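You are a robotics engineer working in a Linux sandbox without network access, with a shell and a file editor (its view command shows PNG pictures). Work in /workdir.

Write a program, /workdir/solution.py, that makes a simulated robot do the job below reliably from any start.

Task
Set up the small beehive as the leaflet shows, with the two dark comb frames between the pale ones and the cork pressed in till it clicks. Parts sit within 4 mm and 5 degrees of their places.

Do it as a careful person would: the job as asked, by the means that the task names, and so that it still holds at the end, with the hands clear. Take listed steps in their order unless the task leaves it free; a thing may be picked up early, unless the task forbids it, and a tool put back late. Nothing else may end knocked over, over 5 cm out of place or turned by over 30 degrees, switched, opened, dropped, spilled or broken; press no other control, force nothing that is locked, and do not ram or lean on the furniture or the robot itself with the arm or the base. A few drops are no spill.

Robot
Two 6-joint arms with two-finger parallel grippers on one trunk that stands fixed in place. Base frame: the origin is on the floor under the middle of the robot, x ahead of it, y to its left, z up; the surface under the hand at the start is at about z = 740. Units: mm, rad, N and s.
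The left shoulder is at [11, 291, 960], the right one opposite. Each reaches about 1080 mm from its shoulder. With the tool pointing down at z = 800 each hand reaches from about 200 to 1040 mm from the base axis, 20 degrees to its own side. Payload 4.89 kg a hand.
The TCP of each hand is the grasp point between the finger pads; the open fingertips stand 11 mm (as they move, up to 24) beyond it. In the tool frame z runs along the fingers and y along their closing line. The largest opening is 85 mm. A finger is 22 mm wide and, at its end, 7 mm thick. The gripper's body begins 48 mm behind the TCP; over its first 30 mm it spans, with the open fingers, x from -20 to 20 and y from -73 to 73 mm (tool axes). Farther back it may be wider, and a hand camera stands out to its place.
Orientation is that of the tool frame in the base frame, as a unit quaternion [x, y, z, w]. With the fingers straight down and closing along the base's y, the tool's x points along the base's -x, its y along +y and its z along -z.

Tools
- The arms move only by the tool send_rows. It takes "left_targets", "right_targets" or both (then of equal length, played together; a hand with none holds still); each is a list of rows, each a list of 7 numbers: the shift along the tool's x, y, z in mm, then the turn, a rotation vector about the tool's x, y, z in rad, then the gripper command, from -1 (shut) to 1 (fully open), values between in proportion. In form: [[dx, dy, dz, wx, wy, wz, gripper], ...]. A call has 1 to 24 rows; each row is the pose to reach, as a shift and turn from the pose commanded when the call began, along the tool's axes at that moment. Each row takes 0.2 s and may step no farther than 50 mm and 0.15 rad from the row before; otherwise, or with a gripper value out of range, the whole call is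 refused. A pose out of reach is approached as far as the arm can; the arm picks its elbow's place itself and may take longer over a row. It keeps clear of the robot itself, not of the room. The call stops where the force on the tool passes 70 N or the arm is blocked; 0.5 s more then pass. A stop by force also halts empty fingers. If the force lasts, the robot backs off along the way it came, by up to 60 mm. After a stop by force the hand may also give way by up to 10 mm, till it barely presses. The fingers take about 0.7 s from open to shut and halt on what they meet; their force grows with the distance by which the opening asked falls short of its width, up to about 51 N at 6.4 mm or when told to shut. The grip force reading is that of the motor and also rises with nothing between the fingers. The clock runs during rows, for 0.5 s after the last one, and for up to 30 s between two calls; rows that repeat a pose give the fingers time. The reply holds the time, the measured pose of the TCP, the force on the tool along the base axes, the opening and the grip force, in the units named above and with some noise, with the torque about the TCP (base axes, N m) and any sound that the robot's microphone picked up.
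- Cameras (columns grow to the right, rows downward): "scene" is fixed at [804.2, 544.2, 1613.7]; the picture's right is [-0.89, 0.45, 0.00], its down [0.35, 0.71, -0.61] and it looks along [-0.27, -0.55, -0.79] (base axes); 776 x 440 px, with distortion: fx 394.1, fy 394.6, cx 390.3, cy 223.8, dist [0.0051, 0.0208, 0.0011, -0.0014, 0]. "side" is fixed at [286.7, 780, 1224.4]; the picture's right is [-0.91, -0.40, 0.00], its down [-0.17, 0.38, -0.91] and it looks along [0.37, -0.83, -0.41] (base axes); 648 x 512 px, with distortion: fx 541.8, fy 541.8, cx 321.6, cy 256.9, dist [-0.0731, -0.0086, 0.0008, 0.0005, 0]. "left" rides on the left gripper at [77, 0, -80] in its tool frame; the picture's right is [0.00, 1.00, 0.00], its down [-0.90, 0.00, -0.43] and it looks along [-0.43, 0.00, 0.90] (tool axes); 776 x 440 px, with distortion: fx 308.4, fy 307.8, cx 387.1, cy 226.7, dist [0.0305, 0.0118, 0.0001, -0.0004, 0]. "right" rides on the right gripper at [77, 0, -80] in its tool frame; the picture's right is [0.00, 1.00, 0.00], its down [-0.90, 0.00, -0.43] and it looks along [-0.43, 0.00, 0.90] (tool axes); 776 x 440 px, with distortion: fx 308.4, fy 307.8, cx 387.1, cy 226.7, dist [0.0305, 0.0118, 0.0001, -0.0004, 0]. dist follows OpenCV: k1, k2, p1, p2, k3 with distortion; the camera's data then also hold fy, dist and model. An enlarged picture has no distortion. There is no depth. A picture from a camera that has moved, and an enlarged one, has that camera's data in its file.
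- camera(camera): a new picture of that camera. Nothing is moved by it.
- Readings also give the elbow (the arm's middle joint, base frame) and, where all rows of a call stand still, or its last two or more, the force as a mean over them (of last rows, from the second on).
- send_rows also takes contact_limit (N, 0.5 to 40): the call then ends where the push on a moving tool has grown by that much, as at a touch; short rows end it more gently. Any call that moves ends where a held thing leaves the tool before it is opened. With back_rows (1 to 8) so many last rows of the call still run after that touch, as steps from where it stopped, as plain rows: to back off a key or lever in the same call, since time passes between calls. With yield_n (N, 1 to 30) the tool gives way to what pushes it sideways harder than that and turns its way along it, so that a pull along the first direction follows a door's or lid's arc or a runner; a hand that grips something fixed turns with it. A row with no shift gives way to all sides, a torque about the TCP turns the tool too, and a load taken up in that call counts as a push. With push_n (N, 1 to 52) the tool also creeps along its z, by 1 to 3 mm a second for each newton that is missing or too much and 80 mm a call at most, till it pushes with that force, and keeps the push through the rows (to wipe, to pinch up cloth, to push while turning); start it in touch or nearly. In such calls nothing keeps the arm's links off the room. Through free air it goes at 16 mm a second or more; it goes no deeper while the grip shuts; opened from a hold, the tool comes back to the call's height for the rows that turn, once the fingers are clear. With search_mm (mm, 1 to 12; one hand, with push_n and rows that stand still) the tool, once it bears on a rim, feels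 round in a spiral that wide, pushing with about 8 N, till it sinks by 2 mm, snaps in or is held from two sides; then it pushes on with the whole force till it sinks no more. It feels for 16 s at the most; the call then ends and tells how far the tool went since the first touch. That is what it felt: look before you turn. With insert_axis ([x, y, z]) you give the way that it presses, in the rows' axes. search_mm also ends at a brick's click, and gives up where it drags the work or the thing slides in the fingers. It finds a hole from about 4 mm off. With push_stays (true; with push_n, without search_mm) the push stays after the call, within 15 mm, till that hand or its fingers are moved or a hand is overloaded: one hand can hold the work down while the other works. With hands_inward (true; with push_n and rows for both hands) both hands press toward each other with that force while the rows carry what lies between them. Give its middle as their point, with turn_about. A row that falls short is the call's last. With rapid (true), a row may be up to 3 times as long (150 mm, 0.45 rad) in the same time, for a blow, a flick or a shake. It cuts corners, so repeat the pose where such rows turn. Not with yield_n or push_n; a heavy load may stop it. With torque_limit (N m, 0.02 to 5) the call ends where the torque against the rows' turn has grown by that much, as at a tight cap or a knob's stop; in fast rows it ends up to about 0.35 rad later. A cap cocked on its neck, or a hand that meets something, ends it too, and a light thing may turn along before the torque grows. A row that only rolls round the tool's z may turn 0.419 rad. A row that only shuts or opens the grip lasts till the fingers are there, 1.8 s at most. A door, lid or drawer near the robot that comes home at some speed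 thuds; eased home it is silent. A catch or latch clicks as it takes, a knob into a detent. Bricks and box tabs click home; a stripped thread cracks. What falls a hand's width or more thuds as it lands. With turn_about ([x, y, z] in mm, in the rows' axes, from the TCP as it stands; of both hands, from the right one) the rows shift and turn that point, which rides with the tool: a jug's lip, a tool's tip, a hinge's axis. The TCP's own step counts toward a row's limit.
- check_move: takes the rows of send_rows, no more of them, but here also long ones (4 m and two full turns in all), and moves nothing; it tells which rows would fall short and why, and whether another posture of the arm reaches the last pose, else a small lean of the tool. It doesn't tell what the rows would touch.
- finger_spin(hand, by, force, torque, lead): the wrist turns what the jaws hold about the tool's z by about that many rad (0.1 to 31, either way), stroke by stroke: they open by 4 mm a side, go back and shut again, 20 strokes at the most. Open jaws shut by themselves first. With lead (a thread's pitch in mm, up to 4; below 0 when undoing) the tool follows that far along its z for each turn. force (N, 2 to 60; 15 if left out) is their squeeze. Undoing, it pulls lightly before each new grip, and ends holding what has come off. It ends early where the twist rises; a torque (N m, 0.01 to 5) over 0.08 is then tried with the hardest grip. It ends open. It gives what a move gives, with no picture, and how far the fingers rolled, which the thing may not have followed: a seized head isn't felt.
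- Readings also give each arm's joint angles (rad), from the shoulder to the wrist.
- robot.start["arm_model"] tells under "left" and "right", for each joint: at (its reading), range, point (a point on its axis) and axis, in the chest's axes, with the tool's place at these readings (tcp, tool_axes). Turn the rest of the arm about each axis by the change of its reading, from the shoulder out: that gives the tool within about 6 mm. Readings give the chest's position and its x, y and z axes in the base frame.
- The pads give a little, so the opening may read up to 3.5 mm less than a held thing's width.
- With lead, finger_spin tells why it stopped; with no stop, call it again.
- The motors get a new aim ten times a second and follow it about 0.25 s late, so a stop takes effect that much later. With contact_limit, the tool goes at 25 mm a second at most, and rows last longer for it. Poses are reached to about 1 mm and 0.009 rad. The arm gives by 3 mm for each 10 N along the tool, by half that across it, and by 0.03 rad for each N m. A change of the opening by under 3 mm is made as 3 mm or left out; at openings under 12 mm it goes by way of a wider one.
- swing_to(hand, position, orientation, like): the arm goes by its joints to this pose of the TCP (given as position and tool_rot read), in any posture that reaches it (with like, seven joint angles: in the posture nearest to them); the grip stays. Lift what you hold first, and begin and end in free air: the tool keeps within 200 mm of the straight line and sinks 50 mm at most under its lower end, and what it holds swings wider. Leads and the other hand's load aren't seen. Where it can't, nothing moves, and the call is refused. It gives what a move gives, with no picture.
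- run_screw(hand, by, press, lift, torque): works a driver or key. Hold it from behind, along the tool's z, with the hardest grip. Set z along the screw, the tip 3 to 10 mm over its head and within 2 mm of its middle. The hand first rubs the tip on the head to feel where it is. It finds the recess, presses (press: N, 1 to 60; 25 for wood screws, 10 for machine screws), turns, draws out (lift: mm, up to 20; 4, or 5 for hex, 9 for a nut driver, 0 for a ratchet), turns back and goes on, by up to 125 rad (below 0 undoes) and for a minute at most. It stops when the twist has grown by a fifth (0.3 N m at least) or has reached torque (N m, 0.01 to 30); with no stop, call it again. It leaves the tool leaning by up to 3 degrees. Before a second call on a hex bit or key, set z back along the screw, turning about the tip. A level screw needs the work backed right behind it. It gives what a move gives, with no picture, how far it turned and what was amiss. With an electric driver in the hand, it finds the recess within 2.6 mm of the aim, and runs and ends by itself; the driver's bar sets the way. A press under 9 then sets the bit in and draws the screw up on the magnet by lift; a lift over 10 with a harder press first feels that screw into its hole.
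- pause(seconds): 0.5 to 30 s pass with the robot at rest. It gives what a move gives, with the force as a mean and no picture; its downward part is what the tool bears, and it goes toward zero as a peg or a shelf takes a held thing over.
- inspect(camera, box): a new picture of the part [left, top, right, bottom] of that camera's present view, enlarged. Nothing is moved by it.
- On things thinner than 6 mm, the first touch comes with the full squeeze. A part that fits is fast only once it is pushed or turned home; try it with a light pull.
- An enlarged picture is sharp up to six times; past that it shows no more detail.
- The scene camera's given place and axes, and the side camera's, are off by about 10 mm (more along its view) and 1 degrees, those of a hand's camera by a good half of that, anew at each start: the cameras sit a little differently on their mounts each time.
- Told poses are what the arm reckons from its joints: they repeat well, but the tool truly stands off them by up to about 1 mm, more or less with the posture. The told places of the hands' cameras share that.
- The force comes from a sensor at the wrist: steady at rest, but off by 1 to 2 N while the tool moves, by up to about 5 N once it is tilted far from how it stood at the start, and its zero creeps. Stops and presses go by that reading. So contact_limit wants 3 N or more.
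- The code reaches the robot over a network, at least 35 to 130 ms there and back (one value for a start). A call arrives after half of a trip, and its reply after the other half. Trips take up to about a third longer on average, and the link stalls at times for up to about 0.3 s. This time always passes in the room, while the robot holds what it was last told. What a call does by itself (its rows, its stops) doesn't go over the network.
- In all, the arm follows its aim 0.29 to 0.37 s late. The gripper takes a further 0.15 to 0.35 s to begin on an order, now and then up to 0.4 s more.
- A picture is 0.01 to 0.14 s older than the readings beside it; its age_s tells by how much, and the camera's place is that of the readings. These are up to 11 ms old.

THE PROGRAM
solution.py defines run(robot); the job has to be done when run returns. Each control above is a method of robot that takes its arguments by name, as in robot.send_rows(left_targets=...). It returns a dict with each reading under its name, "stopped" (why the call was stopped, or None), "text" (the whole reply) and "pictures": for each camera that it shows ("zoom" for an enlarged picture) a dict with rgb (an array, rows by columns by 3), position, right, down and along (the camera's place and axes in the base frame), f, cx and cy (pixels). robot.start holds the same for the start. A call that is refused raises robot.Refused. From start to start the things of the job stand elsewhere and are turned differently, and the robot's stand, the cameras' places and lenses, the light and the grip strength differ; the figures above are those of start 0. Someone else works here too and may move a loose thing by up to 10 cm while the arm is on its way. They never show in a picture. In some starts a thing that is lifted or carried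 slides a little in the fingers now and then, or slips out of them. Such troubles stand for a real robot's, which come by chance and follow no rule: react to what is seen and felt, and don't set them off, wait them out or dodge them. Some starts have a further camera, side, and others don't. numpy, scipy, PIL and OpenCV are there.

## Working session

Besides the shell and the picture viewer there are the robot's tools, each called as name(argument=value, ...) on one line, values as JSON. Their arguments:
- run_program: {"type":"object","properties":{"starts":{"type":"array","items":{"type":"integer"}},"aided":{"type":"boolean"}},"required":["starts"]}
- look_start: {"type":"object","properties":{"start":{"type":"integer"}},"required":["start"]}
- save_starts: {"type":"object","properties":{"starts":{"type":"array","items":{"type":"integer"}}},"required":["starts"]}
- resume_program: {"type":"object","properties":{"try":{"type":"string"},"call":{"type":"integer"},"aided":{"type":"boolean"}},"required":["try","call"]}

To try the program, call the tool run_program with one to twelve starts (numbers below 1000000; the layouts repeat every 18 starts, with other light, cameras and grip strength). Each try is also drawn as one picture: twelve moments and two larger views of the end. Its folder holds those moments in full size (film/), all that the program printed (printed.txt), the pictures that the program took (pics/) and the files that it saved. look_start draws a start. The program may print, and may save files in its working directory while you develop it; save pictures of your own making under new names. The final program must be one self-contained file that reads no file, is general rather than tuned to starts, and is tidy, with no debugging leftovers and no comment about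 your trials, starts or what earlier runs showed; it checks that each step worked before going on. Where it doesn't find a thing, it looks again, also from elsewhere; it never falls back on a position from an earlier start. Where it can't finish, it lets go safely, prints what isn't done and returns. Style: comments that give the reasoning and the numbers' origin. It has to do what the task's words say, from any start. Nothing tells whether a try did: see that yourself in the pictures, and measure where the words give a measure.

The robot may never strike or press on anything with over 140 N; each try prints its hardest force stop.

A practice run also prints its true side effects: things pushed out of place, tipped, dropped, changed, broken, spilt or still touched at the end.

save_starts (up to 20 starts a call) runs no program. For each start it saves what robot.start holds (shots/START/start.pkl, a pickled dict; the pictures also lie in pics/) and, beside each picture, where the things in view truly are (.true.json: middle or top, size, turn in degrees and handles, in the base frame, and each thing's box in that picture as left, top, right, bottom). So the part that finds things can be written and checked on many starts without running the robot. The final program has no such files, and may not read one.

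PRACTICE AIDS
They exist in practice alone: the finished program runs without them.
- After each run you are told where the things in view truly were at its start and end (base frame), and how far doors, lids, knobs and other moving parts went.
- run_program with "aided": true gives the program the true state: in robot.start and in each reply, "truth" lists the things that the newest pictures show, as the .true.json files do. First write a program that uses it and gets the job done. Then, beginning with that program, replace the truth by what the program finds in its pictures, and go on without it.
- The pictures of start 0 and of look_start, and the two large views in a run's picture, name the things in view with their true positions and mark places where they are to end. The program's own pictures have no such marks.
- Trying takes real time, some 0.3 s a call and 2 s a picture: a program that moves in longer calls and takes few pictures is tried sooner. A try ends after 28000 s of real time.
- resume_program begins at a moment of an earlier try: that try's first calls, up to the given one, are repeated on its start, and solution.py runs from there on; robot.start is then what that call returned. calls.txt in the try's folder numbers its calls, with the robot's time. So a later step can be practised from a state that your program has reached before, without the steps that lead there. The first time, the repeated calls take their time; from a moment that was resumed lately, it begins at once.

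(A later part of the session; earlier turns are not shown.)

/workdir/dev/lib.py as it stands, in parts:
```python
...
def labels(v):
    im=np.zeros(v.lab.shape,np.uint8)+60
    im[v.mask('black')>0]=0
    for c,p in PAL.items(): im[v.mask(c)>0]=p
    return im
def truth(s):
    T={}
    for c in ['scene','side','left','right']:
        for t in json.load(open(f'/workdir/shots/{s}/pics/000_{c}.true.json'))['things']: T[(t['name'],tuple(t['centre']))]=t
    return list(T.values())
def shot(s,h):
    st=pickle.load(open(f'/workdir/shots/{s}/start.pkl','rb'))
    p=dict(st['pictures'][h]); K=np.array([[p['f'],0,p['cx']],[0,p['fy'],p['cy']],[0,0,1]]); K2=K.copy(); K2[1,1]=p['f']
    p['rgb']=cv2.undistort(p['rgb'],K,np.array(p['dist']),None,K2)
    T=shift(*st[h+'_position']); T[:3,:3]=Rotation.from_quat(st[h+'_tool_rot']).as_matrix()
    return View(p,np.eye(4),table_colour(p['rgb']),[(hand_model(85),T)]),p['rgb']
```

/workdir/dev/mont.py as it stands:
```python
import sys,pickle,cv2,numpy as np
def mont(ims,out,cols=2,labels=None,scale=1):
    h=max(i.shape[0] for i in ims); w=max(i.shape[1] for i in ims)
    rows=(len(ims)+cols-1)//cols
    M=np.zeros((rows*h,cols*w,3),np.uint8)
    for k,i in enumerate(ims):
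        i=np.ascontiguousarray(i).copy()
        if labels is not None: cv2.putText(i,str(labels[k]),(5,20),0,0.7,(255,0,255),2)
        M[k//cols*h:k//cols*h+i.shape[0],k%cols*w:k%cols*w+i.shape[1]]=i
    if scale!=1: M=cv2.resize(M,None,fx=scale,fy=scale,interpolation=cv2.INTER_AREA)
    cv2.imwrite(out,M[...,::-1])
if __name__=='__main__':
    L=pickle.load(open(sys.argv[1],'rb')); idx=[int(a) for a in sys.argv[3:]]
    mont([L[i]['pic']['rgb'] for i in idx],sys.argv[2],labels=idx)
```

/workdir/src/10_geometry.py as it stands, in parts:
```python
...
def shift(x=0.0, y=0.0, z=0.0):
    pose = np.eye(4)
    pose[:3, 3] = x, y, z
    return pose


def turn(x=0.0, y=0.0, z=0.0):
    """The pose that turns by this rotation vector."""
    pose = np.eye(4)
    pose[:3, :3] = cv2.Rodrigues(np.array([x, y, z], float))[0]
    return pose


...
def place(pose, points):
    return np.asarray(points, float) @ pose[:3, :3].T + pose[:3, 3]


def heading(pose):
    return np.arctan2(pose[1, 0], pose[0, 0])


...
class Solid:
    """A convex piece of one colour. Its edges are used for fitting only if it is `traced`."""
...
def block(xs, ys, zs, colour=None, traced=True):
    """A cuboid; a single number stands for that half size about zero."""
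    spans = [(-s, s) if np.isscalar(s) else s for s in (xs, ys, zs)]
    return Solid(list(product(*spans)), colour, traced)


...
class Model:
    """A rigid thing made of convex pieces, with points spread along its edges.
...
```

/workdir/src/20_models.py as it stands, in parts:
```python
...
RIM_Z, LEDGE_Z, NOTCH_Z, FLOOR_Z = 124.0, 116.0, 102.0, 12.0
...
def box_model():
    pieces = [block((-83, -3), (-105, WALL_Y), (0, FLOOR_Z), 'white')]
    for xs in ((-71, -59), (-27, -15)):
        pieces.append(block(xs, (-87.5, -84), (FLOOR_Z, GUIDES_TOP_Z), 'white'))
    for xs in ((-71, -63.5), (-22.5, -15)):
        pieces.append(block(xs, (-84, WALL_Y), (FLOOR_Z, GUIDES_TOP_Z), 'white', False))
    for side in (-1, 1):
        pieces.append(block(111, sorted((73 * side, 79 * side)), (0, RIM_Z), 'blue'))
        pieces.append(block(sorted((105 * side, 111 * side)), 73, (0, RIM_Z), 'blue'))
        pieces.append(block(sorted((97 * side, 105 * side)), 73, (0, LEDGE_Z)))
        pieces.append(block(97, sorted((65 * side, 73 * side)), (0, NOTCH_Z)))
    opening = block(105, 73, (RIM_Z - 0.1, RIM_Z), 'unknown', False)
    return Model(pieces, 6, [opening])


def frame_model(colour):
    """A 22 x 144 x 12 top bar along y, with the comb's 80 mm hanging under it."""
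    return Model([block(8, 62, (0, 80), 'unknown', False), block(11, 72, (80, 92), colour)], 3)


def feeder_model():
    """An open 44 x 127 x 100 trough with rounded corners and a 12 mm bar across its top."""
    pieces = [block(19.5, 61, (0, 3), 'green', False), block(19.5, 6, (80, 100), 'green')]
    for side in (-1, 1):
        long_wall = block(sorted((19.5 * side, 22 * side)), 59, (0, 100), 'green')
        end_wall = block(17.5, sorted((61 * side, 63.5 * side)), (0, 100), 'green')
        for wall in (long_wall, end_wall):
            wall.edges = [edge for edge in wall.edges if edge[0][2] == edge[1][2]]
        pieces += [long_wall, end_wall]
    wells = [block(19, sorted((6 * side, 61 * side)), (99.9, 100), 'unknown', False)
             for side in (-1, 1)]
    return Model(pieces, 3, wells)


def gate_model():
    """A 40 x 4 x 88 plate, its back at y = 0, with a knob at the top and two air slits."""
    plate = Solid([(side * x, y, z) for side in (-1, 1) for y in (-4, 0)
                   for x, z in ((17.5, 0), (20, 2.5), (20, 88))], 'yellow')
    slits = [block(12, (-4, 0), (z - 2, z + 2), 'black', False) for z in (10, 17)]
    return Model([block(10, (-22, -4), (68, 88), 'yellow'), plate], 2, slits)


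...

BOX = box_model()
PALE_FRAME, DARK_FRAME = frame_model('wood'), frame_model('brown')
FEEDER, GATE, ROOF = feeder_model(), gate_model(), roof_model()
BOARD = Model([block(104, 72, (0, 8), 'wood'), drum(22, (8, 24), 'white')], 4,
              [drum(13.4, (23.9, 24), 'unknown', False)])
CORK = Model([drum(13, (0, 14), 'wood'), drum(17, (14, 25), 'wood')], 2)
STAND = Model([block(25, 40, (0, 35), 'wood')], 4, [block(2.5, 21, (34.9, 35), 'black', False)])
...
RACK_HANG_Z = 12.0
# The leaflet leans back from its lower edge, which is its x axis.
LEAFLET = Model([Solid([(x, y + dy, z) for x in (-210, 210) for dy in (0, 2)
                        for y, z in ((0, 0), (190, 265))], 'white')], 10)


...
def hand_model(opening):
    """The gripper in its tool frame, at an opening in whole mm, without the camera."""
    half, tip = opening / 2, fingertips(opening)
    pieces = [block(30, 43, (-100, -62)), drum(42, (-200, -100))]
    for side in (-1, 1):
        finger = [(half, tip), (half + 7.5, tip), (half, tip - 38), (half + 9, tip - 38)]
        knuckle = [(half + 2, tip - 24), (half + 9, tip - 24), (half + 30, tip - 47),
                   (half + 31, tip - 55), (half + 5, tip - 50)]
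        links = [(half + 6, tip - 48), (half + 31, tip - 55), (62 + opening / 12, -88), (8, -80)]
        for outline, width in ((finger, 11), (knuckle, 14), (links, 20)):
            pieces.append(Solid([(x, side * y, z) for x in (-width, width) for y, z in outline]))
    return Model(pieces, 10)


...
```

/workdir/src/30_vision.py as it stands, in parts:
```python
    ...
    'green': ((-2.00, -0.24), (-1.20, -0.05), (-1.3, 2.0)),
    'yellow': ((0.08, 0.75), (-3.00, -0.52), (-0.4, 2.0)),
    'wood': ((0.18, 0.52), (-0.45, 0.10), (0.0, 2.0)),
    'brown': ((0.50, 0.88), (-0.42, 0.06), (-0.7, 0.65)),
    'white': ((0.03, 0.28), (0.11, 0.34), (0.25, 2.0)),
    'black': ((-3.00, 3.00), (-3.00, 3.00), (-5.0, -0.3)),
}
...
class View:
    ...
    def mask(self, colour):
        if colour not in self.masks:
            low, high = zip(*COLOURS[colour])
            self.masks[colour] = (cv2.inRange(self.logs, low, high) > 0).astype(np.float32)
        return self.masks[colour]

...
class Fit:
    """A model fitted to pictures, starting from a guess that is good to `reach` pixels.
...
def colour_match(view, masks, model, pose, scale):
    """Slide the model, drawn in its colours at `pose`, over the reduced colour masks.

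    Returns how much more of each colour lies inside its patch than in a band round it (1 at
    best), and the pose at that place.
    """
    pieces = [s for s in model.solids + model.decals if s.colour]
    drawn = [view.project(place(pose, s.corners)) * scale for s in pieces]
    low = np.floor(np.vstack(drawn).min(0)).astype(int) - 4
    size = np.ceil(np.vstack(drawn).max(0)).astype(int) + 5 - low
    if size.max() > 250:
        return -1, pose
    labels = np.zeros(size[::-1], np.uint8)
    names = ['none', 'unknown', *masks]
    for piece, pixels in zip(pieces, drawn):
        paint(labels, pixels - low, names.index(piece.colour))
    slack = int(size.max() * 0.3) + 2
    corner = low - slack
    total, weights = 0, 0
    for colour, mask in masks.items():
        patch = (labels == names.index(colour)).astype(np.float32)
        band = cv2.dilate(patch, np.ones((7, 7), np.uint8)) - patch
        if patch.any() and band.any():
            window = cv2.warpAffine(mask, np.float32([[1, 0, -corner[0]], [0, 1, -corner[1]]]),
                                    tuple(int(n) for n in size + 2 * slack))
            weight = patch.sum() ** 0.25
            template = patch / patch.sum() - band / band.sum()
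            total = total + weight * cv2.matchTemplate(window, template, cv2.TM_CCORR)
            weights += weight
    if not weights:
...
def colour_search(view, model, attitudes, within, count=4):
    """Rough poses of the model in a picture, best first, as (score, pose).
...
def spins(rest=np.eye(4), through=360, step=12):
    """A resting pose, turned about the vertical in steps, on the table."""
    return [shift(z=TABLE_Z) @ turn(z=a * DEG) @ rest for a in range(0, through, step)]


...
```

View /workdir/pics/a.png

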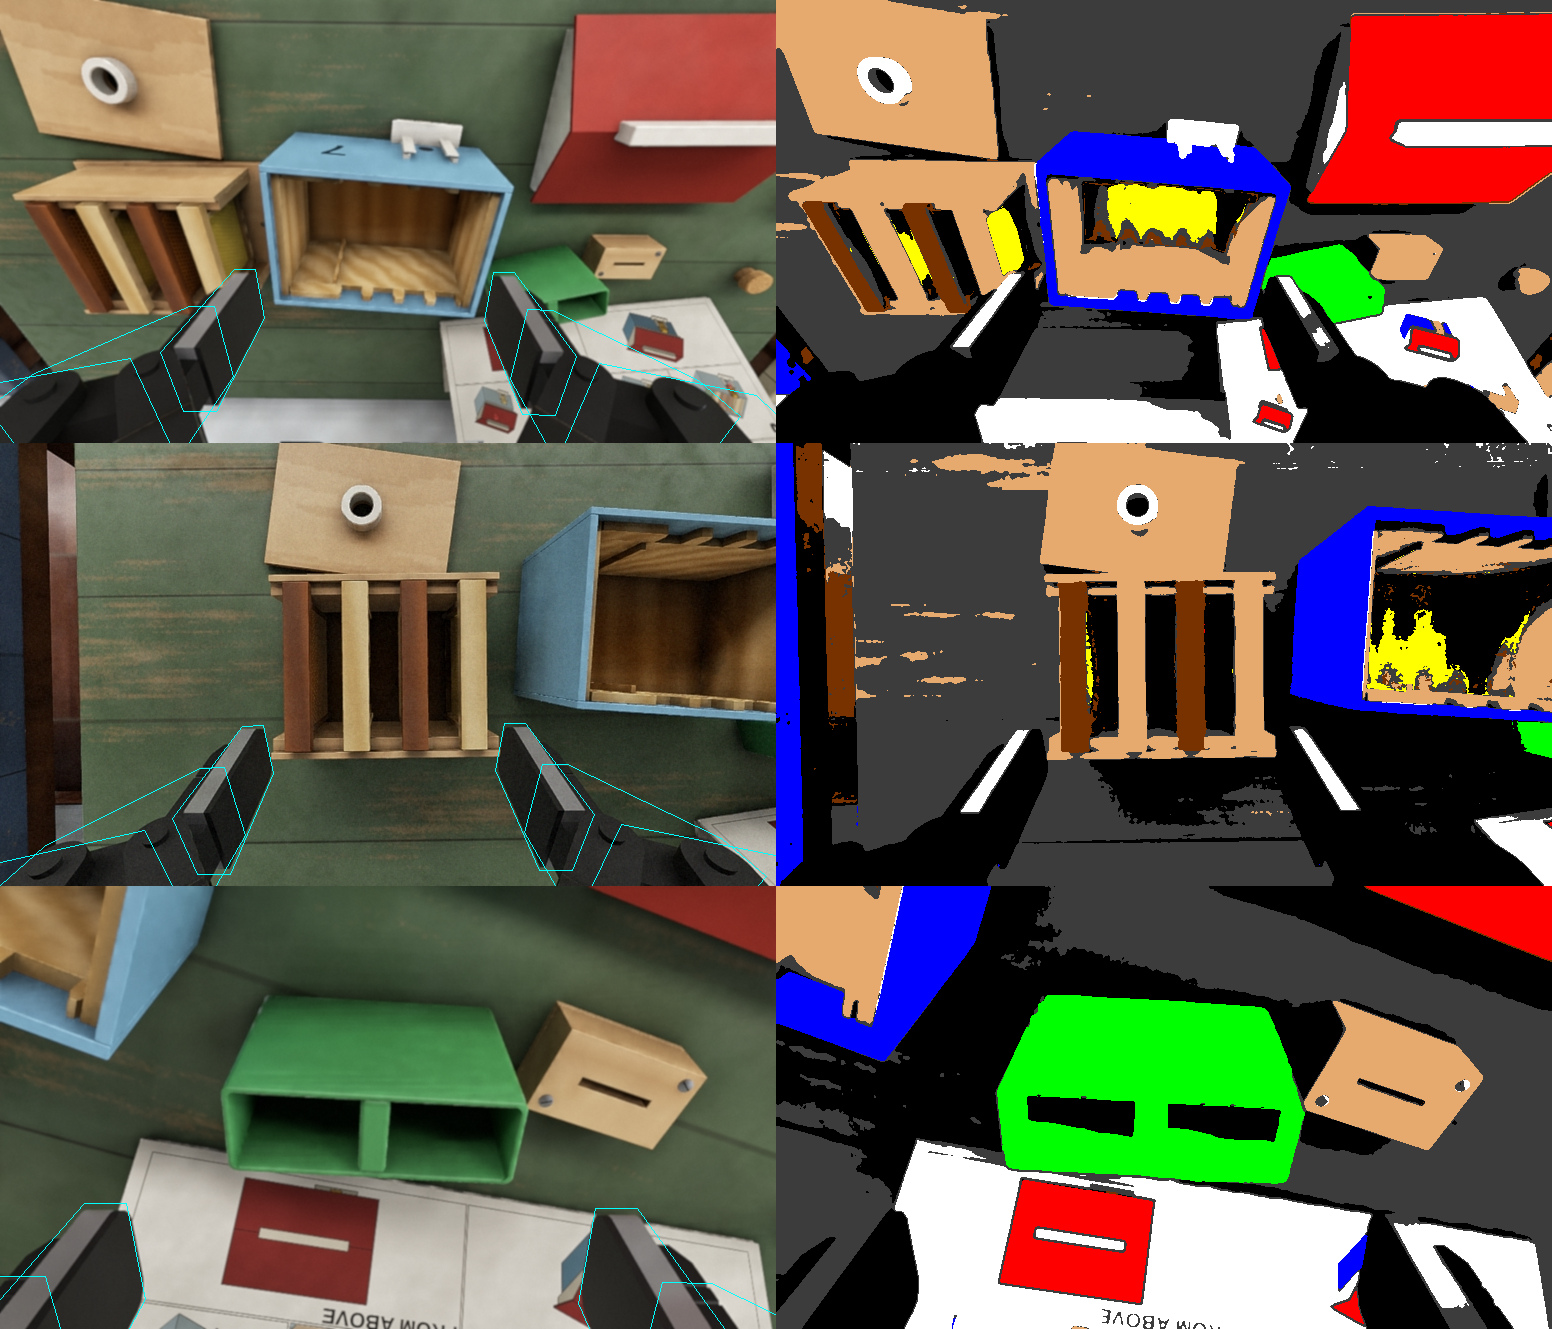

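```bash
cd /workdir; python3 - <<'E'
import re
s=open('src/20_models.py').read()
s=s.replace("""    wells = [block(19, sorted((6 * side, 61 * side)), (99.9, 100), 'unknown', False)
             for side in (-1, 1)]
    return Model(pieces, 3, wells)""","""    return Model(pieces, 3)""")
s=s.replace("(half, tip - 38), (half + 9, tip - 38)]","(half, tip - 38), (half + 13, tip - 38)]")
open('src/20_models.py','w').write(s)
s=open('src/30_vision.py').read()
s=s.replace("'yellow': ((0.08, 0.75), (-3.00, -0.52), (-0.4, 2.0))","'yellow': ((0.08, 0.54), (-3.00, -0.52), (-0.6, 2.0))")
s=s.replace("'wood': ((0.18, 0.52), (-0.45, 0.10), (0.0, 2.0))","'wood': ((0.18, 0.52), (-0.45, 0.10), (-0.25, 2.0))")
s=s.replace("(-5.0, -0.3))","(-5.0, -0.1))")
open('src/30_vision.py','w').write(s)
E
cat > dev/t_search.py <<'E'
exec(open('dev/lib.py').read())
GR=shift(y=42,z=3.5)@turn(x=74.5*DEG)
K={'hive box':(BOX,spins()),'syrup feeder':(FEEDER,spins(through=180)),'hive roof':(ROOF,spins(through=180)),'crown board':(BOARD,spins(through=180)),'cork':(CORK,spins(through=1)),
 'entrance gate':(GATE,spins(GR)),'comb frame':(DARK_FRAME,spins(shift(z=12),through=180,step=10)),'leaflet':(LEAFLET,[shift(z=740)@turn(z=a*DEG) for a in range(-130,-49,8)]),'stand':(STAND,spins(through=180))}
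for n,(m,att) in K.items():
    if len(sys.argv)>1 and n not in sys.argv[1:]: continue
    print('==',n); t0=time.time()
    for s in range(18):
        line=''
        for h in ('left','right'):
            if (n in('crown board','comb frame'))!=(h=='right') and n!='hive box': continue
            v,rgb=shot(s,h)
            c=colour_search(v,m,att,on_table)
            tr=[t for t in truth(s) if t['name']==n]
            for sc,p in c[:2]:
                f=Fit([v],m,p,np.array([50,50,8,.015,.015,.5]))
                mid=place(f.pose,m.middle)
                e=min([(norm(mid[:2]-t['centre'][:2]),(heading(f.pose)/DEG-t['yaw']+180)%360-180) for t in tr] or [(-1,0)])
                line+=f' |{h[0]} {sc:.2f} q{f.quality:.2f} n{f.support:3d} e{e[0]:3.0f} a{e[1]:4.0f}'
        print(s,line)
    print('time',(time.time()-t0)/18)
E
python3 dev/t_search.py
```

```text
== hive box
0  |l 0.69 q0.96 n254 e  2 a  -0 |l 0.67 q0.96 n215 e 28 a 180 |r 0.55 q0.99 n144 e  3 a  -0 |r 0.44 q0.36 n 48 e 26 a -90
1  |l 0.72 q0.93 n189 e  9 a   0 |l 0.54 q0.49 n 98 e 30 a -90 |r 0.29 q0.25 n 21 e 54 a-179 |r 0.29 q0.28 n 22 e 50 a-180
2  |l 0.71 q0.94 n189 e  6 a   0 |l 0.69 q0.64 n 99 e 20 a  90 |r 0.61 q0.90 n188 e  4 a   1 |r 0.59 q0.92 n154 e 30 a-179
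3  |l 0.51 q0.46 n 42 e 46 a 180 |l 0.49 q0.40 n 40 e 53 a 179 |r 0.58 q0.97 n106 e 10 a  -0 |r 0.48 q0.38 n 55 e 57 a -91
4  |l 0.78 q0.95 n144 e  2 a   0 |l 0.76 q0.62 n 93 e 49 a  90 |r 0.56 q0.85 n112 e 30 a-179 |r 0.53 q0.81 n139 e  7 a   1
5  |l 0.44 q0.97 n196 e  9 a  -1 |l 0.36 q0.97 n196 e  9 a  -1 |r 0.47 q0.98 n131 e  2 a   0 |r 0.36 q0.10 n  9 e 28 a  26
6  |l 0.58 q0.92 n180 e 24 a 180 |l 0.57 q0.86 n202 e  9 a  -0 |r 0.53 q0.99 n134 e  5 a   0 |r 0.48 q0.99 n134 e  5 a   0
7  |l 0.71 q0.94 n167 e  9 a  -1 |l 0.70 q0.54 n106 e 40 a  90 |r 0.72 q0.93 n193 e 22 a 180 |r 0.56 q0.38 n 80 e 48 a  90
8  |l 0.69 q0.94 n245 e  5 a  -1 |l 0.62 q0.95 n214 e 23 a 179 |r 0.63 q0.92 n155 e  7 a  -0 |r 0.60 q0.92 n155 e  7 a  -0
9  |l 0.47 q0.60 n109 e 43 a  90 |l 0.46 q0.87 n140 e 12 a   0 |r 0.50 q0.54 n 58 e 41 a   0 |r 0.48 q0.87 n 83 e 41 a -90
10  |l 0.67 q0.95 n152 e  6 a  -0 |l 0.58 q0.48 n 91 e 25 a -90 |r 0.58 q0.95 n140 e  2 a  -0 |r 0.56 q0.46 n 89 e 32 a  90
11  |l 0.55 q0.99 n140 e  5 a   0 |l 0.49 q0.64 n 97 e 51 a  90 |r 0.47 q0.24 n 29 e 77 a -90 |r 0.47 q0.25 n 31 e 79 a -90
12  |l 0.57 q0.43 n 69 e 57 a  91 |l 0.56 q0.87 n116 e 31 a-179
13  |l 0.64 q0.93 n154 e  5 a   0 |l 0.52 q0.43 n 81 e 39 a -90 |r 0.52 q0.11 n 20 e 19 a  -8 |r 0.50 q0.96 n176 e  6 a  -0
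14  |l 0.56 q0.91 n200 e  7 a  -0 |l 0.50 q0.19 n 42 e 66 a  90 |r 0.58 q0.41 n 53 e 10 a   5 |r 0.53 q0.96 n 97 e  8 a  -0
15  |l 0.71 q0.99 n214 e  5 a   0 |l 0.57 q0.46 n 96 e 22 a  91 |r 0.63 q0.72 n 88 e 33 a-179 |r 0.60 q0.79 n126 e  6 a   1
16  |l 0.65 q0.92 n170 e  4 a  -0 |l 0.65 q0.92 n170 e  4 a  -0 |r 0.71 q0.83 n171 e 17 a-180 |r 0.67 q0.88 n212 e 15 a   0
17  |l 0.62 q0.64 n 98 e 28 a -90 |l 0.61 q0.97 n122 e  4 a   0 |r 0.65 q0.95 n252 e  1 a  -0 |r 0.57 q0.94 n211 e 25 a 180
time 0.9072838094499376
== syrup feeder
0  |l 0.83 q0.90 n149 e  7 a-180 |l 0.82 q0.90 n149 e  7 a   0
1  |l 0.77 q0.90 n160 e  7 a 180 |l 0.52 q0.90 n159 e  7 a 180
2  |l 0.81 q0.91 n161 e 12 a-180 |l 0.52 q0.89 n157 e 12 a-180
3  |l 0.77 q0.88 n139 e  8 a 180 |l 0.66 q0.88 n139 e  8 a  -0
4  |l 0.34 q0.01 n  2 e 56 a 157 |l 0.34 q0.29 n 42 e 30 a 154
5  |l 0.81 q0.88 n154 e 16 a  -1 |l 0.69 q0.90 n157 e 15 a  -1
6  |l 0.68 q0.90 n151 e 11 a-180 |l 0.52 q0.89 n149 e 11 a-180
7 
8  |l 0.79 q0.91 n160 e  7 a  -1 |l 0.72 q0.91 n160 e  7 a  -1
9  |l 0.50 q0.89 n129 e  9 a 180 |l 0.48 q0.88 n128 e  9 a 180
10  |l 0.72 q0.88 n102 e 16 a 179 |l 0.68 q0.89 n103 e 16 a 179
11  |l 0.67 q0.88 n127 e  3 a-180 |l 0.44 q0.88 n127 e  3 a-180
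12  |l 0.79 q0.89 n141 e 11 a 180 |l 0.79 q0.88 n139 e 12 a 180
13  |l 0.80 q0.87 n144 e  9 a   1 |l 0.79 q0.87 n143 e  9 a-179
14  |l 0.81 q0.93 n163 e  3 a-179 |l 0.73 q0.94 n164 e  3 a-179
15  |l 0.80 q0.95 n167 e  8 a  -1 |l 0.71 q0.95 n167 e  8 a  -1
16  |l 0.73 q0.94 n168 e  8 a 180 |l 0.61 q0.94 n168 e  8 a 180
17  |l 0.66 q0.88 n158 e  6 a  -1 |l 0.41 q0.87 n157 e  6 a  -1
time 0.2633888324101766
== hive roof
0  |l 0.73 q0.97 n188 e  1 a-180 |l 0.73 q0.97 n188 e  1 a-180
1  |l 0.77 q0.98 n244 e  9 a 180 |l 0.69 q0.98 n244 e  9 a 180
2  |l 0.76 q0.99 n246 e  6 a-180 |l 0.63 q0.99 n246 e  6 a-180
3  |l 0.32 q0.96 n125 e  8 a  -0 |l 0.30 q0.96 n125 e  8 a  -0
4  |l 0.81 q0.94 n222 e  3 a  -0 |l 0.62 q0.94 n223 e  3 a  -0
5  |l 0.75 q0.98 n240 e 10 a 180 |l 0.59 q0.98 n240 e 10 a 180
6  |l 0.81 q0.96 n235 e  7 a 180 |l 0.70 q0.96 n236 e  7 a  -0
7  |l 0.76 q0.98 n202 e  8 a 180 |l 0.51 q0.98 n201 e  8 a 180
8  |l 0.73 q1.00 n217 e  4 a 179 |l 0.71 q1.00 n217 e  4 a 179
9  |l 0.29 q0.10 n 27 e381 a 122 |l 0.29 q0.11 n 30 e390 a 141
10  |l 0.47 q0.99 n152 e  5 a   0 |l 0.45 q0.99 n152 e  5 a-180
11  |l 0.63 q0.97 n169 e  5 a-180 |l 0.46 q0.95 n169 e  5 a-180
12  |l 0.68 q1.00 n205 e  9 a  -0 |l 0.51 q1.00 n205 e  9 a  -0
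13  |l 0.79 q0.99 n243 e  4 a-179 |l 0.64 q0.99 n243 e  4 a-179
14  |l 0.72 q0.97 n185 e  9 a-180 |l 0.72 q0.97 n185 e  9 a-180
15  |l 0.68 q0.95 n202 e  5 a-180 |l 0.57 q0.96 n203 e  5 a-180
16  |l 0.68 q0.99 n200 e  4 a-180 |l 0.53 q0.99 n200 e  4 a-180
17  |l 0.58 q0.96 n198 e  2 a-180 |l 0.58 q0.96 n198 e  2 a-180
time 0.5772726138432821
== crown board
0  |r 0.40 q1.00 n105 e  2 a-180 |r 0.34 q1.00 n105 e  2 a-180
1  |r 0.25 q0.46 n 93 e210 a-176 |r 0.23 q0.32 n 65 e203 a-175
2  |r 0.59 q0.93 n191 e  4 a-179 |r 0.58 q0.93 n191 e  4 a-179
3  |r 0.60 q1.00 n131 e 11 a-180 |r 0.52 q1.00 n131 e 11 a-180
4  |r 0.71 q1.00 n207 e  7 a-179 |r 0.63 q1.00 n207 e  7 a-179
5  |r 0.63 q1.00 n206 e  2 a-179 |r 0.63 q1.00 n206 e  2 a-179
6  |r 0.40 q1.00 n110 e  3 a-179 |r 0.37 q1.00 n110 e  3 a-179
7  |r 0.58 q1.00 n132 e 10 a 180 |r 0.56 q1.00 n132 e 10 a 180
8  |r 0.32 q0.25 n 37 e 69 a-180 |r 0.30 q0.24 n 33 e 41 a-172
9  |r 0.31 q0.57 n117 e202 a  87 |r 0.29 q0.58 n118 e202 a  87
10  |r 0.29 q0.22 n 38 e 84 a 180 |r 0.28 q0.27 n 42 e 82 a-179
11  |r 0.35 q0.53 n109 e210 a  90 |r 0.34 q0.47 n 68 e 70 a 179
12  |r 0.27 q0.36 n 54 e154 a-170 |r 0.26 q0.55 n114 e245 a-169
13  |r 0.73 q1.00 n203 e  5 a-180 |r 0.62 q1.00 n203 e  5 a-180
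14  |r 0.43 q1.00 n113 e  7 a 180 |r 0.42 q1.00 n113 e  7 a 180
15  |r 0.32 q0.31 n 59 e480 a 179 |r 0.30 q0.28 n 58 e476 a 119
16  |r 0.70 q1.00 n205 e 14 a-180 |r 0.62 q1.00 n205 e 14 a-180
17  |r 0.76 q1.00 n209 e  1 a 180 |r 0.65 q1.00 n209 e  1 a 180
time 0.9037065108617147
== cork
0  |l 0.88 q0.88 n 50 e 12 a 165 |l 0.46 q0.41 n 25 e744 a-170
1  |l 0.86 q0.88 n 50 e 13 a  23 |l 0.48 q0.47 n 27 e573 a  33
2  |l 0.92 q0.86 n 48 e  7 a  37 |l 0.51 q0.25 n 16 e698 a  39
3  |l 0.90 q0.85 n 46 e  6 a 168 |l 0.55 q0.55 n 35 e323 a 161
4  |l 0.93 q0.93 n 55 e 10 a -61 |l 0.63 q0.57 n 21 e420 a -24
5  |l 0.86 q0.83 n 52 e 11 a-133 |l 0.47 q0.35 n 20 e269 a-104
6  |l 0.85 q0.89 n 54 e 15 a -87 |l 0.57 q0.54 n 31 e733 a-116
7  |l 0.86 q0.86 n 49 e  6 a 177 |l 0.53 q0.07 n  4 e314 a-134
8  |l 0.93 q0.84 n 47 e  7 a -76 |l 0.59 q0.08 n  5 e409 a -73
9  |l 0.94 q0.92 n 49 e 11 a -33 |l 0.57 q0.65 n 41 e321 a  14
10  |l 0.91 q0.88 n 49 e  7 a  10 |l 0.51 q0.30 n 19 e373 a  70
11  |l 0.90 q0.80 n 45 e  3 a 138 |l 0.52 q0.25 n 14 e678 a-173
12  |l 0.91 q0.87 n 47 e 18 a  -1 |l 0.52 q0.34 n 20 e287 a -11
13  |l 0.65 q0.84 n 48 e 15 a 124 |l 0.50 q0.31 n 19 e654 a  90
14  |l 0.91 q0.90 n 53 e 10 a -64 |l 0.51 q0.39 n 24 e652 a -55
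15  |l 0.91 q0.91 n 52 e 13 a -71 |l 0.59 q0.14 n  8 e113 a -97
16  |l 0.92 q0.85 n 47 e 11 a -72 |l 0.51 q0.22 n 14 e633 a-169
17  |l 0.91 q0.90 n 52 e 15 a -52 |l 0.54 q0.40 n 25 e709 a -96
time 0.29324934217664933
== entrance gate
0  |l 0.57 q0.59 n 82 e 19 a 168 |l 0.51 q0.99 n135 e  1 a  -1
1  |l 0.56 q0.62 n 79 e  4 a  -0 |l 0.47 q0.57 n 73 e  9 a  -0
2  |l 0.45 q0.41 n 51 e 10 a  -5 |l 0.44 q0.49 n 73 e 39 a-108
3  |l 0.52 q0.50 n 64 e 16 a-179 |l 0.49 q1.00 n139 e  8 a  -0
4  |l 0.51 q0.00 n  0 e156 a  -5 |l 0.48 q0.46 n 69 e 24 a  97
5  |l 0.59 q0.58 n 85 e 27 a   2 |l 0.57 q0.65 n 95 e 14 a-158
6  |l 0.51 q0.72 n102 e395 a -91 |l 0.50 q0.65 n 89 e 21 a-179
7  |l 0.48 q0.89 n 89 e  7 a  -1 |l 0.45 q0.14 n 18 e  4 a  31
8  |l 0.60 q0.64 n 87 e 24 a-164 |l 0.56 q0.57 n 83 e 26 a-161
9  |l 0.46 q0.32 n 41 e697 a -39 |l 0.42 q0.30 n 38 e718 a -34
10  |l 0.57 q1.00 n127 e  3 a   0 |l 0.48 q0.65 n 94 e 20 a-176
11  |l 0.61 q0.99 n134 e  4 a   1 |l 0.52 q0.57 n 78 e 10 a   0
12  |l 0.53 q0.53 n 72 e 23 a  -0 |l 0.52 q0.58 n 80 e 16 a  -0
13  |l 0.54 q0.65 n 88 e 17 a-176 |l 0.51 q1.00 n139 e  5 a   1
14  |l 0.54 q1.00 n137 e 10 a  -2 |l 0.53 q0.61 n 84 e 21 a 166
15  |l 0.54 q0.33 n 46 e 11 a  62 |l 0.53 q0.49 n 72 e 89 a-117
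16  |l 0.44 q0.14 n 14 e 62 a  50 |l 0.39 q0.44 n 47 e 33 a   0
17  |l 0.57 q0.99 n126 e  2 a   1 |l 0.49 q0.65 n 93 e 19 a-163
time 0.6077903244230483
== comb frame
0  |r 0.86 q0.99 n117 e  3 a-180 |r 0.75 q0.81 n 96 e  5 a-179
1  |r 0.83 q0.61 n 61 e  7 a 180 |r 0.83 q0.60 n 60 e 10 a 180
2  |r 0.82 q0.67 n 79 e  6 a-180 |r 0.81 q0.64 n 75 e 15 a-178
3  |r 0.84 q0.97 n115 e 13 a 180 |r 0.77 q0.75 n 89 e 11 a-179
4  |r 0.84 q0.99 n117 e  6 a-180 |r 0.71 q0.69 n 81 e 10 a-179
5  |r 0.85 q0.97 n115 e  2 a-179 |r 0.77 q0.67 n 79 e  4 a-180
6  |r 0.88 q0.90 n106 e  6 a-179 |r 0.78 q0.75 n 89 e  4 a-179
7  |r 0.86 q0.95 n112 e 11 a-180 |r 0.76 q0.74 n 87 e 10 a-179
8  |r 0.88 q0.98 n116 e  5 a-180 |r 0.84 q0.61 n 72 e  6 a-179
9  |r 0.87 q0.92 n108 e  6 a 180 |r 0.78 q0.63 n 74 e  5 a 180
10  |r 0.86 q0.99 n117 e  6 a 180 |r 0.81 q0.80 n 94 e230 a 180
11  |r 0.85 q0.96 n113 e  5 a-180 |r 0.85 q0.71 n 84 e  6 a 180
12  |r 0.90 q0.92 n108 e 10 a 180 |r 0.89 q0.69 n 82 e  6 a-180
13  |r 0.81 q0.96 n113 e  5 a-179 |r 0.48 q0.61 n 54 e  4 a-179
14  |r 0.89 q0.81 n 95 e 12 a-179 |r 0.82 q0.72 n 85 e  6 a-179
15  |r 0.91 q0.97 n114 e  6 a-179 |r 0.81 q0.65 n 77 e  6 a-179
16  |r 0.85 q0.98 n116 e 16 a-180 |r 0.71 q0.78 n 73 e 11 a-180
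17  |r 0.87 q0.92 n109 e  3 a-180 |r 0.87 q0.97 n114 e  1 a 179
time 0.2516574329800076
== leaflet
0  |l 0.29 q0.04 n  2 e116 a -31 |l 0.27 q0.01 n  1 e210 a  18
1  |l 0.35 q0.05 n  5 e -1 a   0 |l 0.34 q0.08 n  5 e -1 a   0
2  |l 0.25 q0.06 n  4 e -1 a   0 |l 0.23 q0.00 n  0 e -1 a   0
3  |l 0.20 q0.00 n  0 e178 a -49
4 
5 
6 
7  |l 0.33 q0.10 n  7 e 81 a -43 |l 0.31 q0.05 n  5 e164 a -54
8  |l 0.43 q0.11 n  8 e102 a  22 |l 0.42 q0.04 n  3 e 81 a -35
9  |l 0.38 q0.10 n  7 e 39 a -45 |l 0.37 q0.03 n  3 e 74 a -31
10  |l 0.25 q0.01 n  1 e141 a -26 |l 0.24 q0.07 n  6 e192 a  63
11  |l 0.34 q0.70 n 53 e  7 a   2 |l 0.33 q0.09 n  7 e102 a -38
12  |l 0.27 q0.00 n  0 e164 a -50 |l 0.26 q0.00 n  0 e209 a -34
13  |l 0.31 q0.07 n  6 e -1 a   0 |l 0.30 q0.10 n  8 e -1 a   0
14  |l 0.23 q0.07 n  5 e150 a -47 |l 0.22 q0.10 n  8 e184 a -65
15  |l 0.26 q0.07 n  5 e176 a -55 |l 0.25 q0.19 n 16 e170 a -68
16 
17  |l 0.21 q0.06 n  4 e 87 a -26 |l 0.20 q0.00 n  0 e166 a  25
time 0.13790614075130886
== stand
0  |l 0.56 q0.93 n 74 e -1 a   0 |l 0.45 q0.93 n 74 e -1 a   0
1  |l 0.49 q0.84 n 67 e -1 a   0 |l 0.41 q0.43 n 28 e -1 a   0
2  |l 0.55 q1.00 n 80 e -1 a   0 |l 0.47 q1.00 n 80 e -1 a   0
3  |l 0.64 q0.85 n 68 e -1 a   0 |l 0.51 q0.85 n 68 e -1 a   0
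4  |l 0.57 q1.00 n 80 e -1 a   0 |l 0.48 q1.00 n 80 e -1 a   0
5  |l 0.53 q0.97 n 78 e -1 a   0 |l 0.49 q0.31 n 25 e -1 a   0
6  |l 0.39 q0.54 n 43 e -1 a   0 |l 0.38 q0.68 n 53 e -1 a   0
7  |l 0.49 q0.50 n 40 e -1 a   0 |l 0.43 q0.53 n 42 e -1 a   0
8  |l 0.51 q1.00 n 80 e -1 a   0 |l 0.40 q1.00 n 80 e -1 a   0
9  |l 0.70 q0.94 n 75 e -1 a   0 |l 0.51 q0.94 n 75 e -1 a   0
10  |l 0.67 q1.00 n 80 e -1 a   0 |l 0.50 q1.00 n 80 e -1 a   0
11  |l 0.53 q0.86 n 69 e -1 a   0 |l 0.45 q0.28 n 22 e -1 a   0
12  |l 0.51 q0.95 n 76 e -1 a   0 |l 0.49 q0.20 n 16 e -1 a   0
13  |l 0.47 q0.26 n 21 e -1 a   0 |l 0.43 q0.36 n 29 e -1 a   0
14  |l 0.60 q0.95 n 76 e -1 a   0 |l 0.47 q0.94 n 75 e -1 a   0
15  |l 0.48 q0.66 n 53 e -1 a   0 |l 0.40 q0.65 n 52 e -1 a   0
16  |l 0.53 q0.64 n 51 e -1 a   0 |l 0.41 q0.64 n 51 e -1 a   0
17  |l 0.61 q0.80 n 64 e -1 a   0 |l 0.47 q0.80 n 64 e -1 a   0
time 1.79002669122484
```

```bash
cd /workdir; python3 - <<'E'
s=open('src/20_models.py').read()
s=s.replace("(RIM_Z - 0.1, RIM_Z), 'unknown', False)","(RIM_Z - 0.1, RIM_Z), 'other', False)")
s=s.replace("(23.9, 24), 'unknown', False)","(23.9, 24), 'other', False)")
s=s.replace("""    return Model([block(8, 62, (0, 80), 'unknown', False), block(11, 72, (80, 92), colour)], 3)""",
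"""    bar = block(11, 72, (80, 92), colour)
    bar.edges = [edge for edge in bar.edges if edge[0][2] == edge[1][2] == 92]
    return Model([block(8, 62, (0, 80), 'other', False), bar], 3)""")
s=s.replace("""# The leaflet leans back from its lower edge, which is its x axis.
LEAFLET = Model([Solid([(x, y + dy, z) for x in (-210, 210) for dy in (0, 2)
                        for y, z in ((0, 0), (190, 265))], 'white')], 10)
""","""LEAFLET = leaflet_model()
""")
s=s.replace("""BOX = box_model()""","""def leaflet_model():
    \"\"\"The card leans back from its lower edge, which is its x axis. Only its foot is searched
    for, as its top is seen against the white wall or not at all.\"\"\"
    foot, rest = (Solid([(x, 190 * t + dy, 265 * t) for x in (-210, 210) for dy in (0, 2)
                         for t in span], colour, colour == 'white')
                  for span, colour in (((0, 0.15), 'white'), ((0.15, 1), 'any')))
    card = Model([rest, foot], 8)
    card.middle = foot.corners.mean(0)
    return card


BOX = box_model()""")
open('src/20_models.py','w').write(s)
s=open('src/30_vision.py').read()
s=s.replace("""    low = np.floor(np.vstack(drawn).min(0)).astype(int) - 4
    size = np.ceil(np.vstack(drawn).max(0)).astype(int) + 5 - low
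""","""    extent = np.vstack([pixels for piece, pixels in zip(pieces, drawn) if piece.colour != 'any'])
    low = np.floor(extent.min(0)).astype(int) - 4
    size = np.ceil(extent.max(0)).astype(int) + 5 - low
""")
s=s.replace("names = ['none', 'unknown', *masks]","names = ['other', 'any', *masks]")
s=s.replace("band = cv2.dilate(patch, np.ones((7, 7), np.uint8)) - patch","band = (cv2.dilate(patch, np.ones((7, 7), np.uint8)) - patch) * (labels != 1)")
s=s.replace("""    'black': ((-3.00, 3.00), (-3.00, 3.00), (-5.0, -0.1)),
""","")
open('src/30_vision.py','w').write(s)
s=open('src/20_models.py').read()
s=s.replace("'black', False)","'other', False)")
open('src/20_models.py','w').write(s)
s=open('dev/lib.py').read()
s=s.replace("    im[v.mask('black')>0]=0\n","")
open('dev/lib.py','w').write(s)
s=open('dev/t_search.py').read()
s=s.replace("""            for sc,p in c[:2]:
                f=Fit([v],m,p,np.array([50,50,8,.015,.015,.5]))
""","""            if n in('hive box','entrance gate'):
                c+=[(sc,shift(*place(p,m.middle))@turn(z=np.pi)@shift(*-place(p,m.middle))@p) for sc,p in c]
            F=sorted([(Fit([v],m,p,np.array([50,50,8,.015,.015,.5])),sc) for sc,p in c],key=lambda a:-a[0].quality*a[0].support)
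            for f,sc in F[:1]:
""").replace("mid=place(f.pose,m.middle)","mid=place(f.pose,m.middle if n!='leaflet' else [0,95,0])")
s=s.replace("        print(s,line)","        print(s,line,end='\\n' if s%3==2 else '   ')")
open('dev/t_search.py','w').write(s)
E
python3 dev/t_search.py 'entrance gate' leaflet 'comb frame' stand
```

```text
== entrance gate
0  |l 0.67 q1.00 n136 e  1 a  -1   1  |l 0.63 q0.99 n135 e  8 a  -0   2  |l 0.54 q0.56 n 84 e199 a 165
3  |l 0.67 q1.00 n139 e  8 a  -0   4  |l 0.65 q0.97 n141 e  4 a   0   5  |l 0.68 q0.89 n131 e  8 a   0
6  |l 0.71 q0.96 n139 e  9 a   0   7  |l 0.67 q0.89 n 89 e  7 a  -1   8  |l 0.72 q0.98 n137 e  3 a  -1
9  |l 0.49 q0.41 n 61 e679 a 141   10  |l 0.67 q1.00 n127 e  3 a   0   11  |l 0.78 q0.99 n134 e  4 a   1
12  |l 0.72 q1.00 n136 e  9 a   1   13  |l 0.66 q1.00 n139 e  5 a   1   14  |l 0.68 q1.00 n137 e 10 a  -2
15  |l 0.59 q0.48 n 71 e 87 a-119   16  |l 0.43 q0.50 n 59 e 21 a  66   17  |l 0.75 q0.99 n126 e  2 a   1
time 0.5738877985212538
== comb frame
0  |r 0.86 q1.00 n 55 e  2 a-180   1  |r 0.83 q1.00 n 54 e  8 a 180   2  |r 0.82 q1.00 n 55 e  7 a-179
3  |r 0.84 q0.98 n101 e 14 a 180   4  |r 0.84 q1.00 n 55 e  6 a-180   5  |r 0.85 q1.00 n 55 e  5 a-179
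6  |r 0.78 q0.93 n 51 e  6 a 180   7  |r 0.86 q0.98 n 54 e  9 a-180   8  |r 0.88 q0.96 n 53 e  7 a 180
9  |r 0.78 q0.97 n 60 e  6 a 180   10  |r 0.86 q1.00 n 55 e  5 a 180   11  |r 0.85 q0.95 n 52 e  5 a-180
12  |r 0.90 q1.00 n 62 e  5 a 180   13  |r 0.81 q0.96 n 53 e 10 a-179   14  |r 0.80 q0.98 n 61 e269 a-179
15  |r 0.91 q1.00 n 62 e  6 a-179   16  |r 0.85 q0.98 n101 e 20 a-180   17  |r 0.87 q0.96 n 53 e  1 a-180
time 0.2893327474594116
== leaflet
0  |l 0.46 q0.73 n 43 e  4 a  -0   1  |l 0.52 q0.78 n 40 e -1 a   0   2  |l 0.52 q0.73 n 37 e -1 a   0
3  |l 0.55 q0.15 n  7 e113 a -47   4  |l 0.55 q0.96 n 48 e -1 a   0   5  |l 0.45 q0.89 n 48 e  3 a  -3
6  |l 0.49 q1.00 n 54 e -1 a   0   7  |l 0.67 q1.00 n 64 e 13 a  -1   8  |l 0.59 q0.89 n 57 e  8 a  -0
9  |l 0.65 q1.00 n 64 e 13 a   1   10  |l 0.47 q0.19 n 10 e104 a  35   11  |l 0.59 q0.89 n 57 e  8 a   0
12  |l 0.51 q0.93 n 43 e  6 a  -0   13  |l 0.54 q0.83 n 43 e -1 a   0   14  |l 0.48 q0.85 n 39 e 75 a   1
15  |l 0.52 q0.97 n 58 e  7 a  -1   16  |l 0.46 q0.82 n 47 e  3 a  -1   17  |l 0.53 q0.89 n 57 e  3 a  -1
time 0.16571549574534097
== stand
0  |l 0.54 q0.94 n 75 e -1 a   0   1  |l 0.55 q0.85 n 68 e -1 a   0   2  |l 0.82 q1.00 n 80 e -1 a   0
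3  |l 0.67 q0.86 n 69 e -1 a   0   4  |l 0.83 q1.00 n 80 e -1 a   0   5  |l 0.78 q0.97 n 78 e -1 a   0
6  |l 0.55 q0.68 n 54 e -1 a   0   7  |l 0.61 q0.65 n 52 e -1 a   0   8  |l 0.76 q1.00 n 80 e -1 a   0
9  |l 0.84 q0.94 n 75 e -1 a   0   10  |l 0.80 q1.00 n 80 e -1 a   0   11  |l 0.53 q0.89 n 71 e -1 a   0
12  |l 0.76 q0.95 n 76 e -1 a   0   13  |l 0.62 q0.97 n 78 e -1 a   0   14  |l 0.79 q0.95 n 76 e -1 a   0
15  |l 0.57 q0.69 n 55 e -1 a   0   16  |l 0.53 q0.64 n 51 e -1 a   0   17  |l 0.76 q0.80 n 64 e -1 a   0
time 1.194365037812127
```

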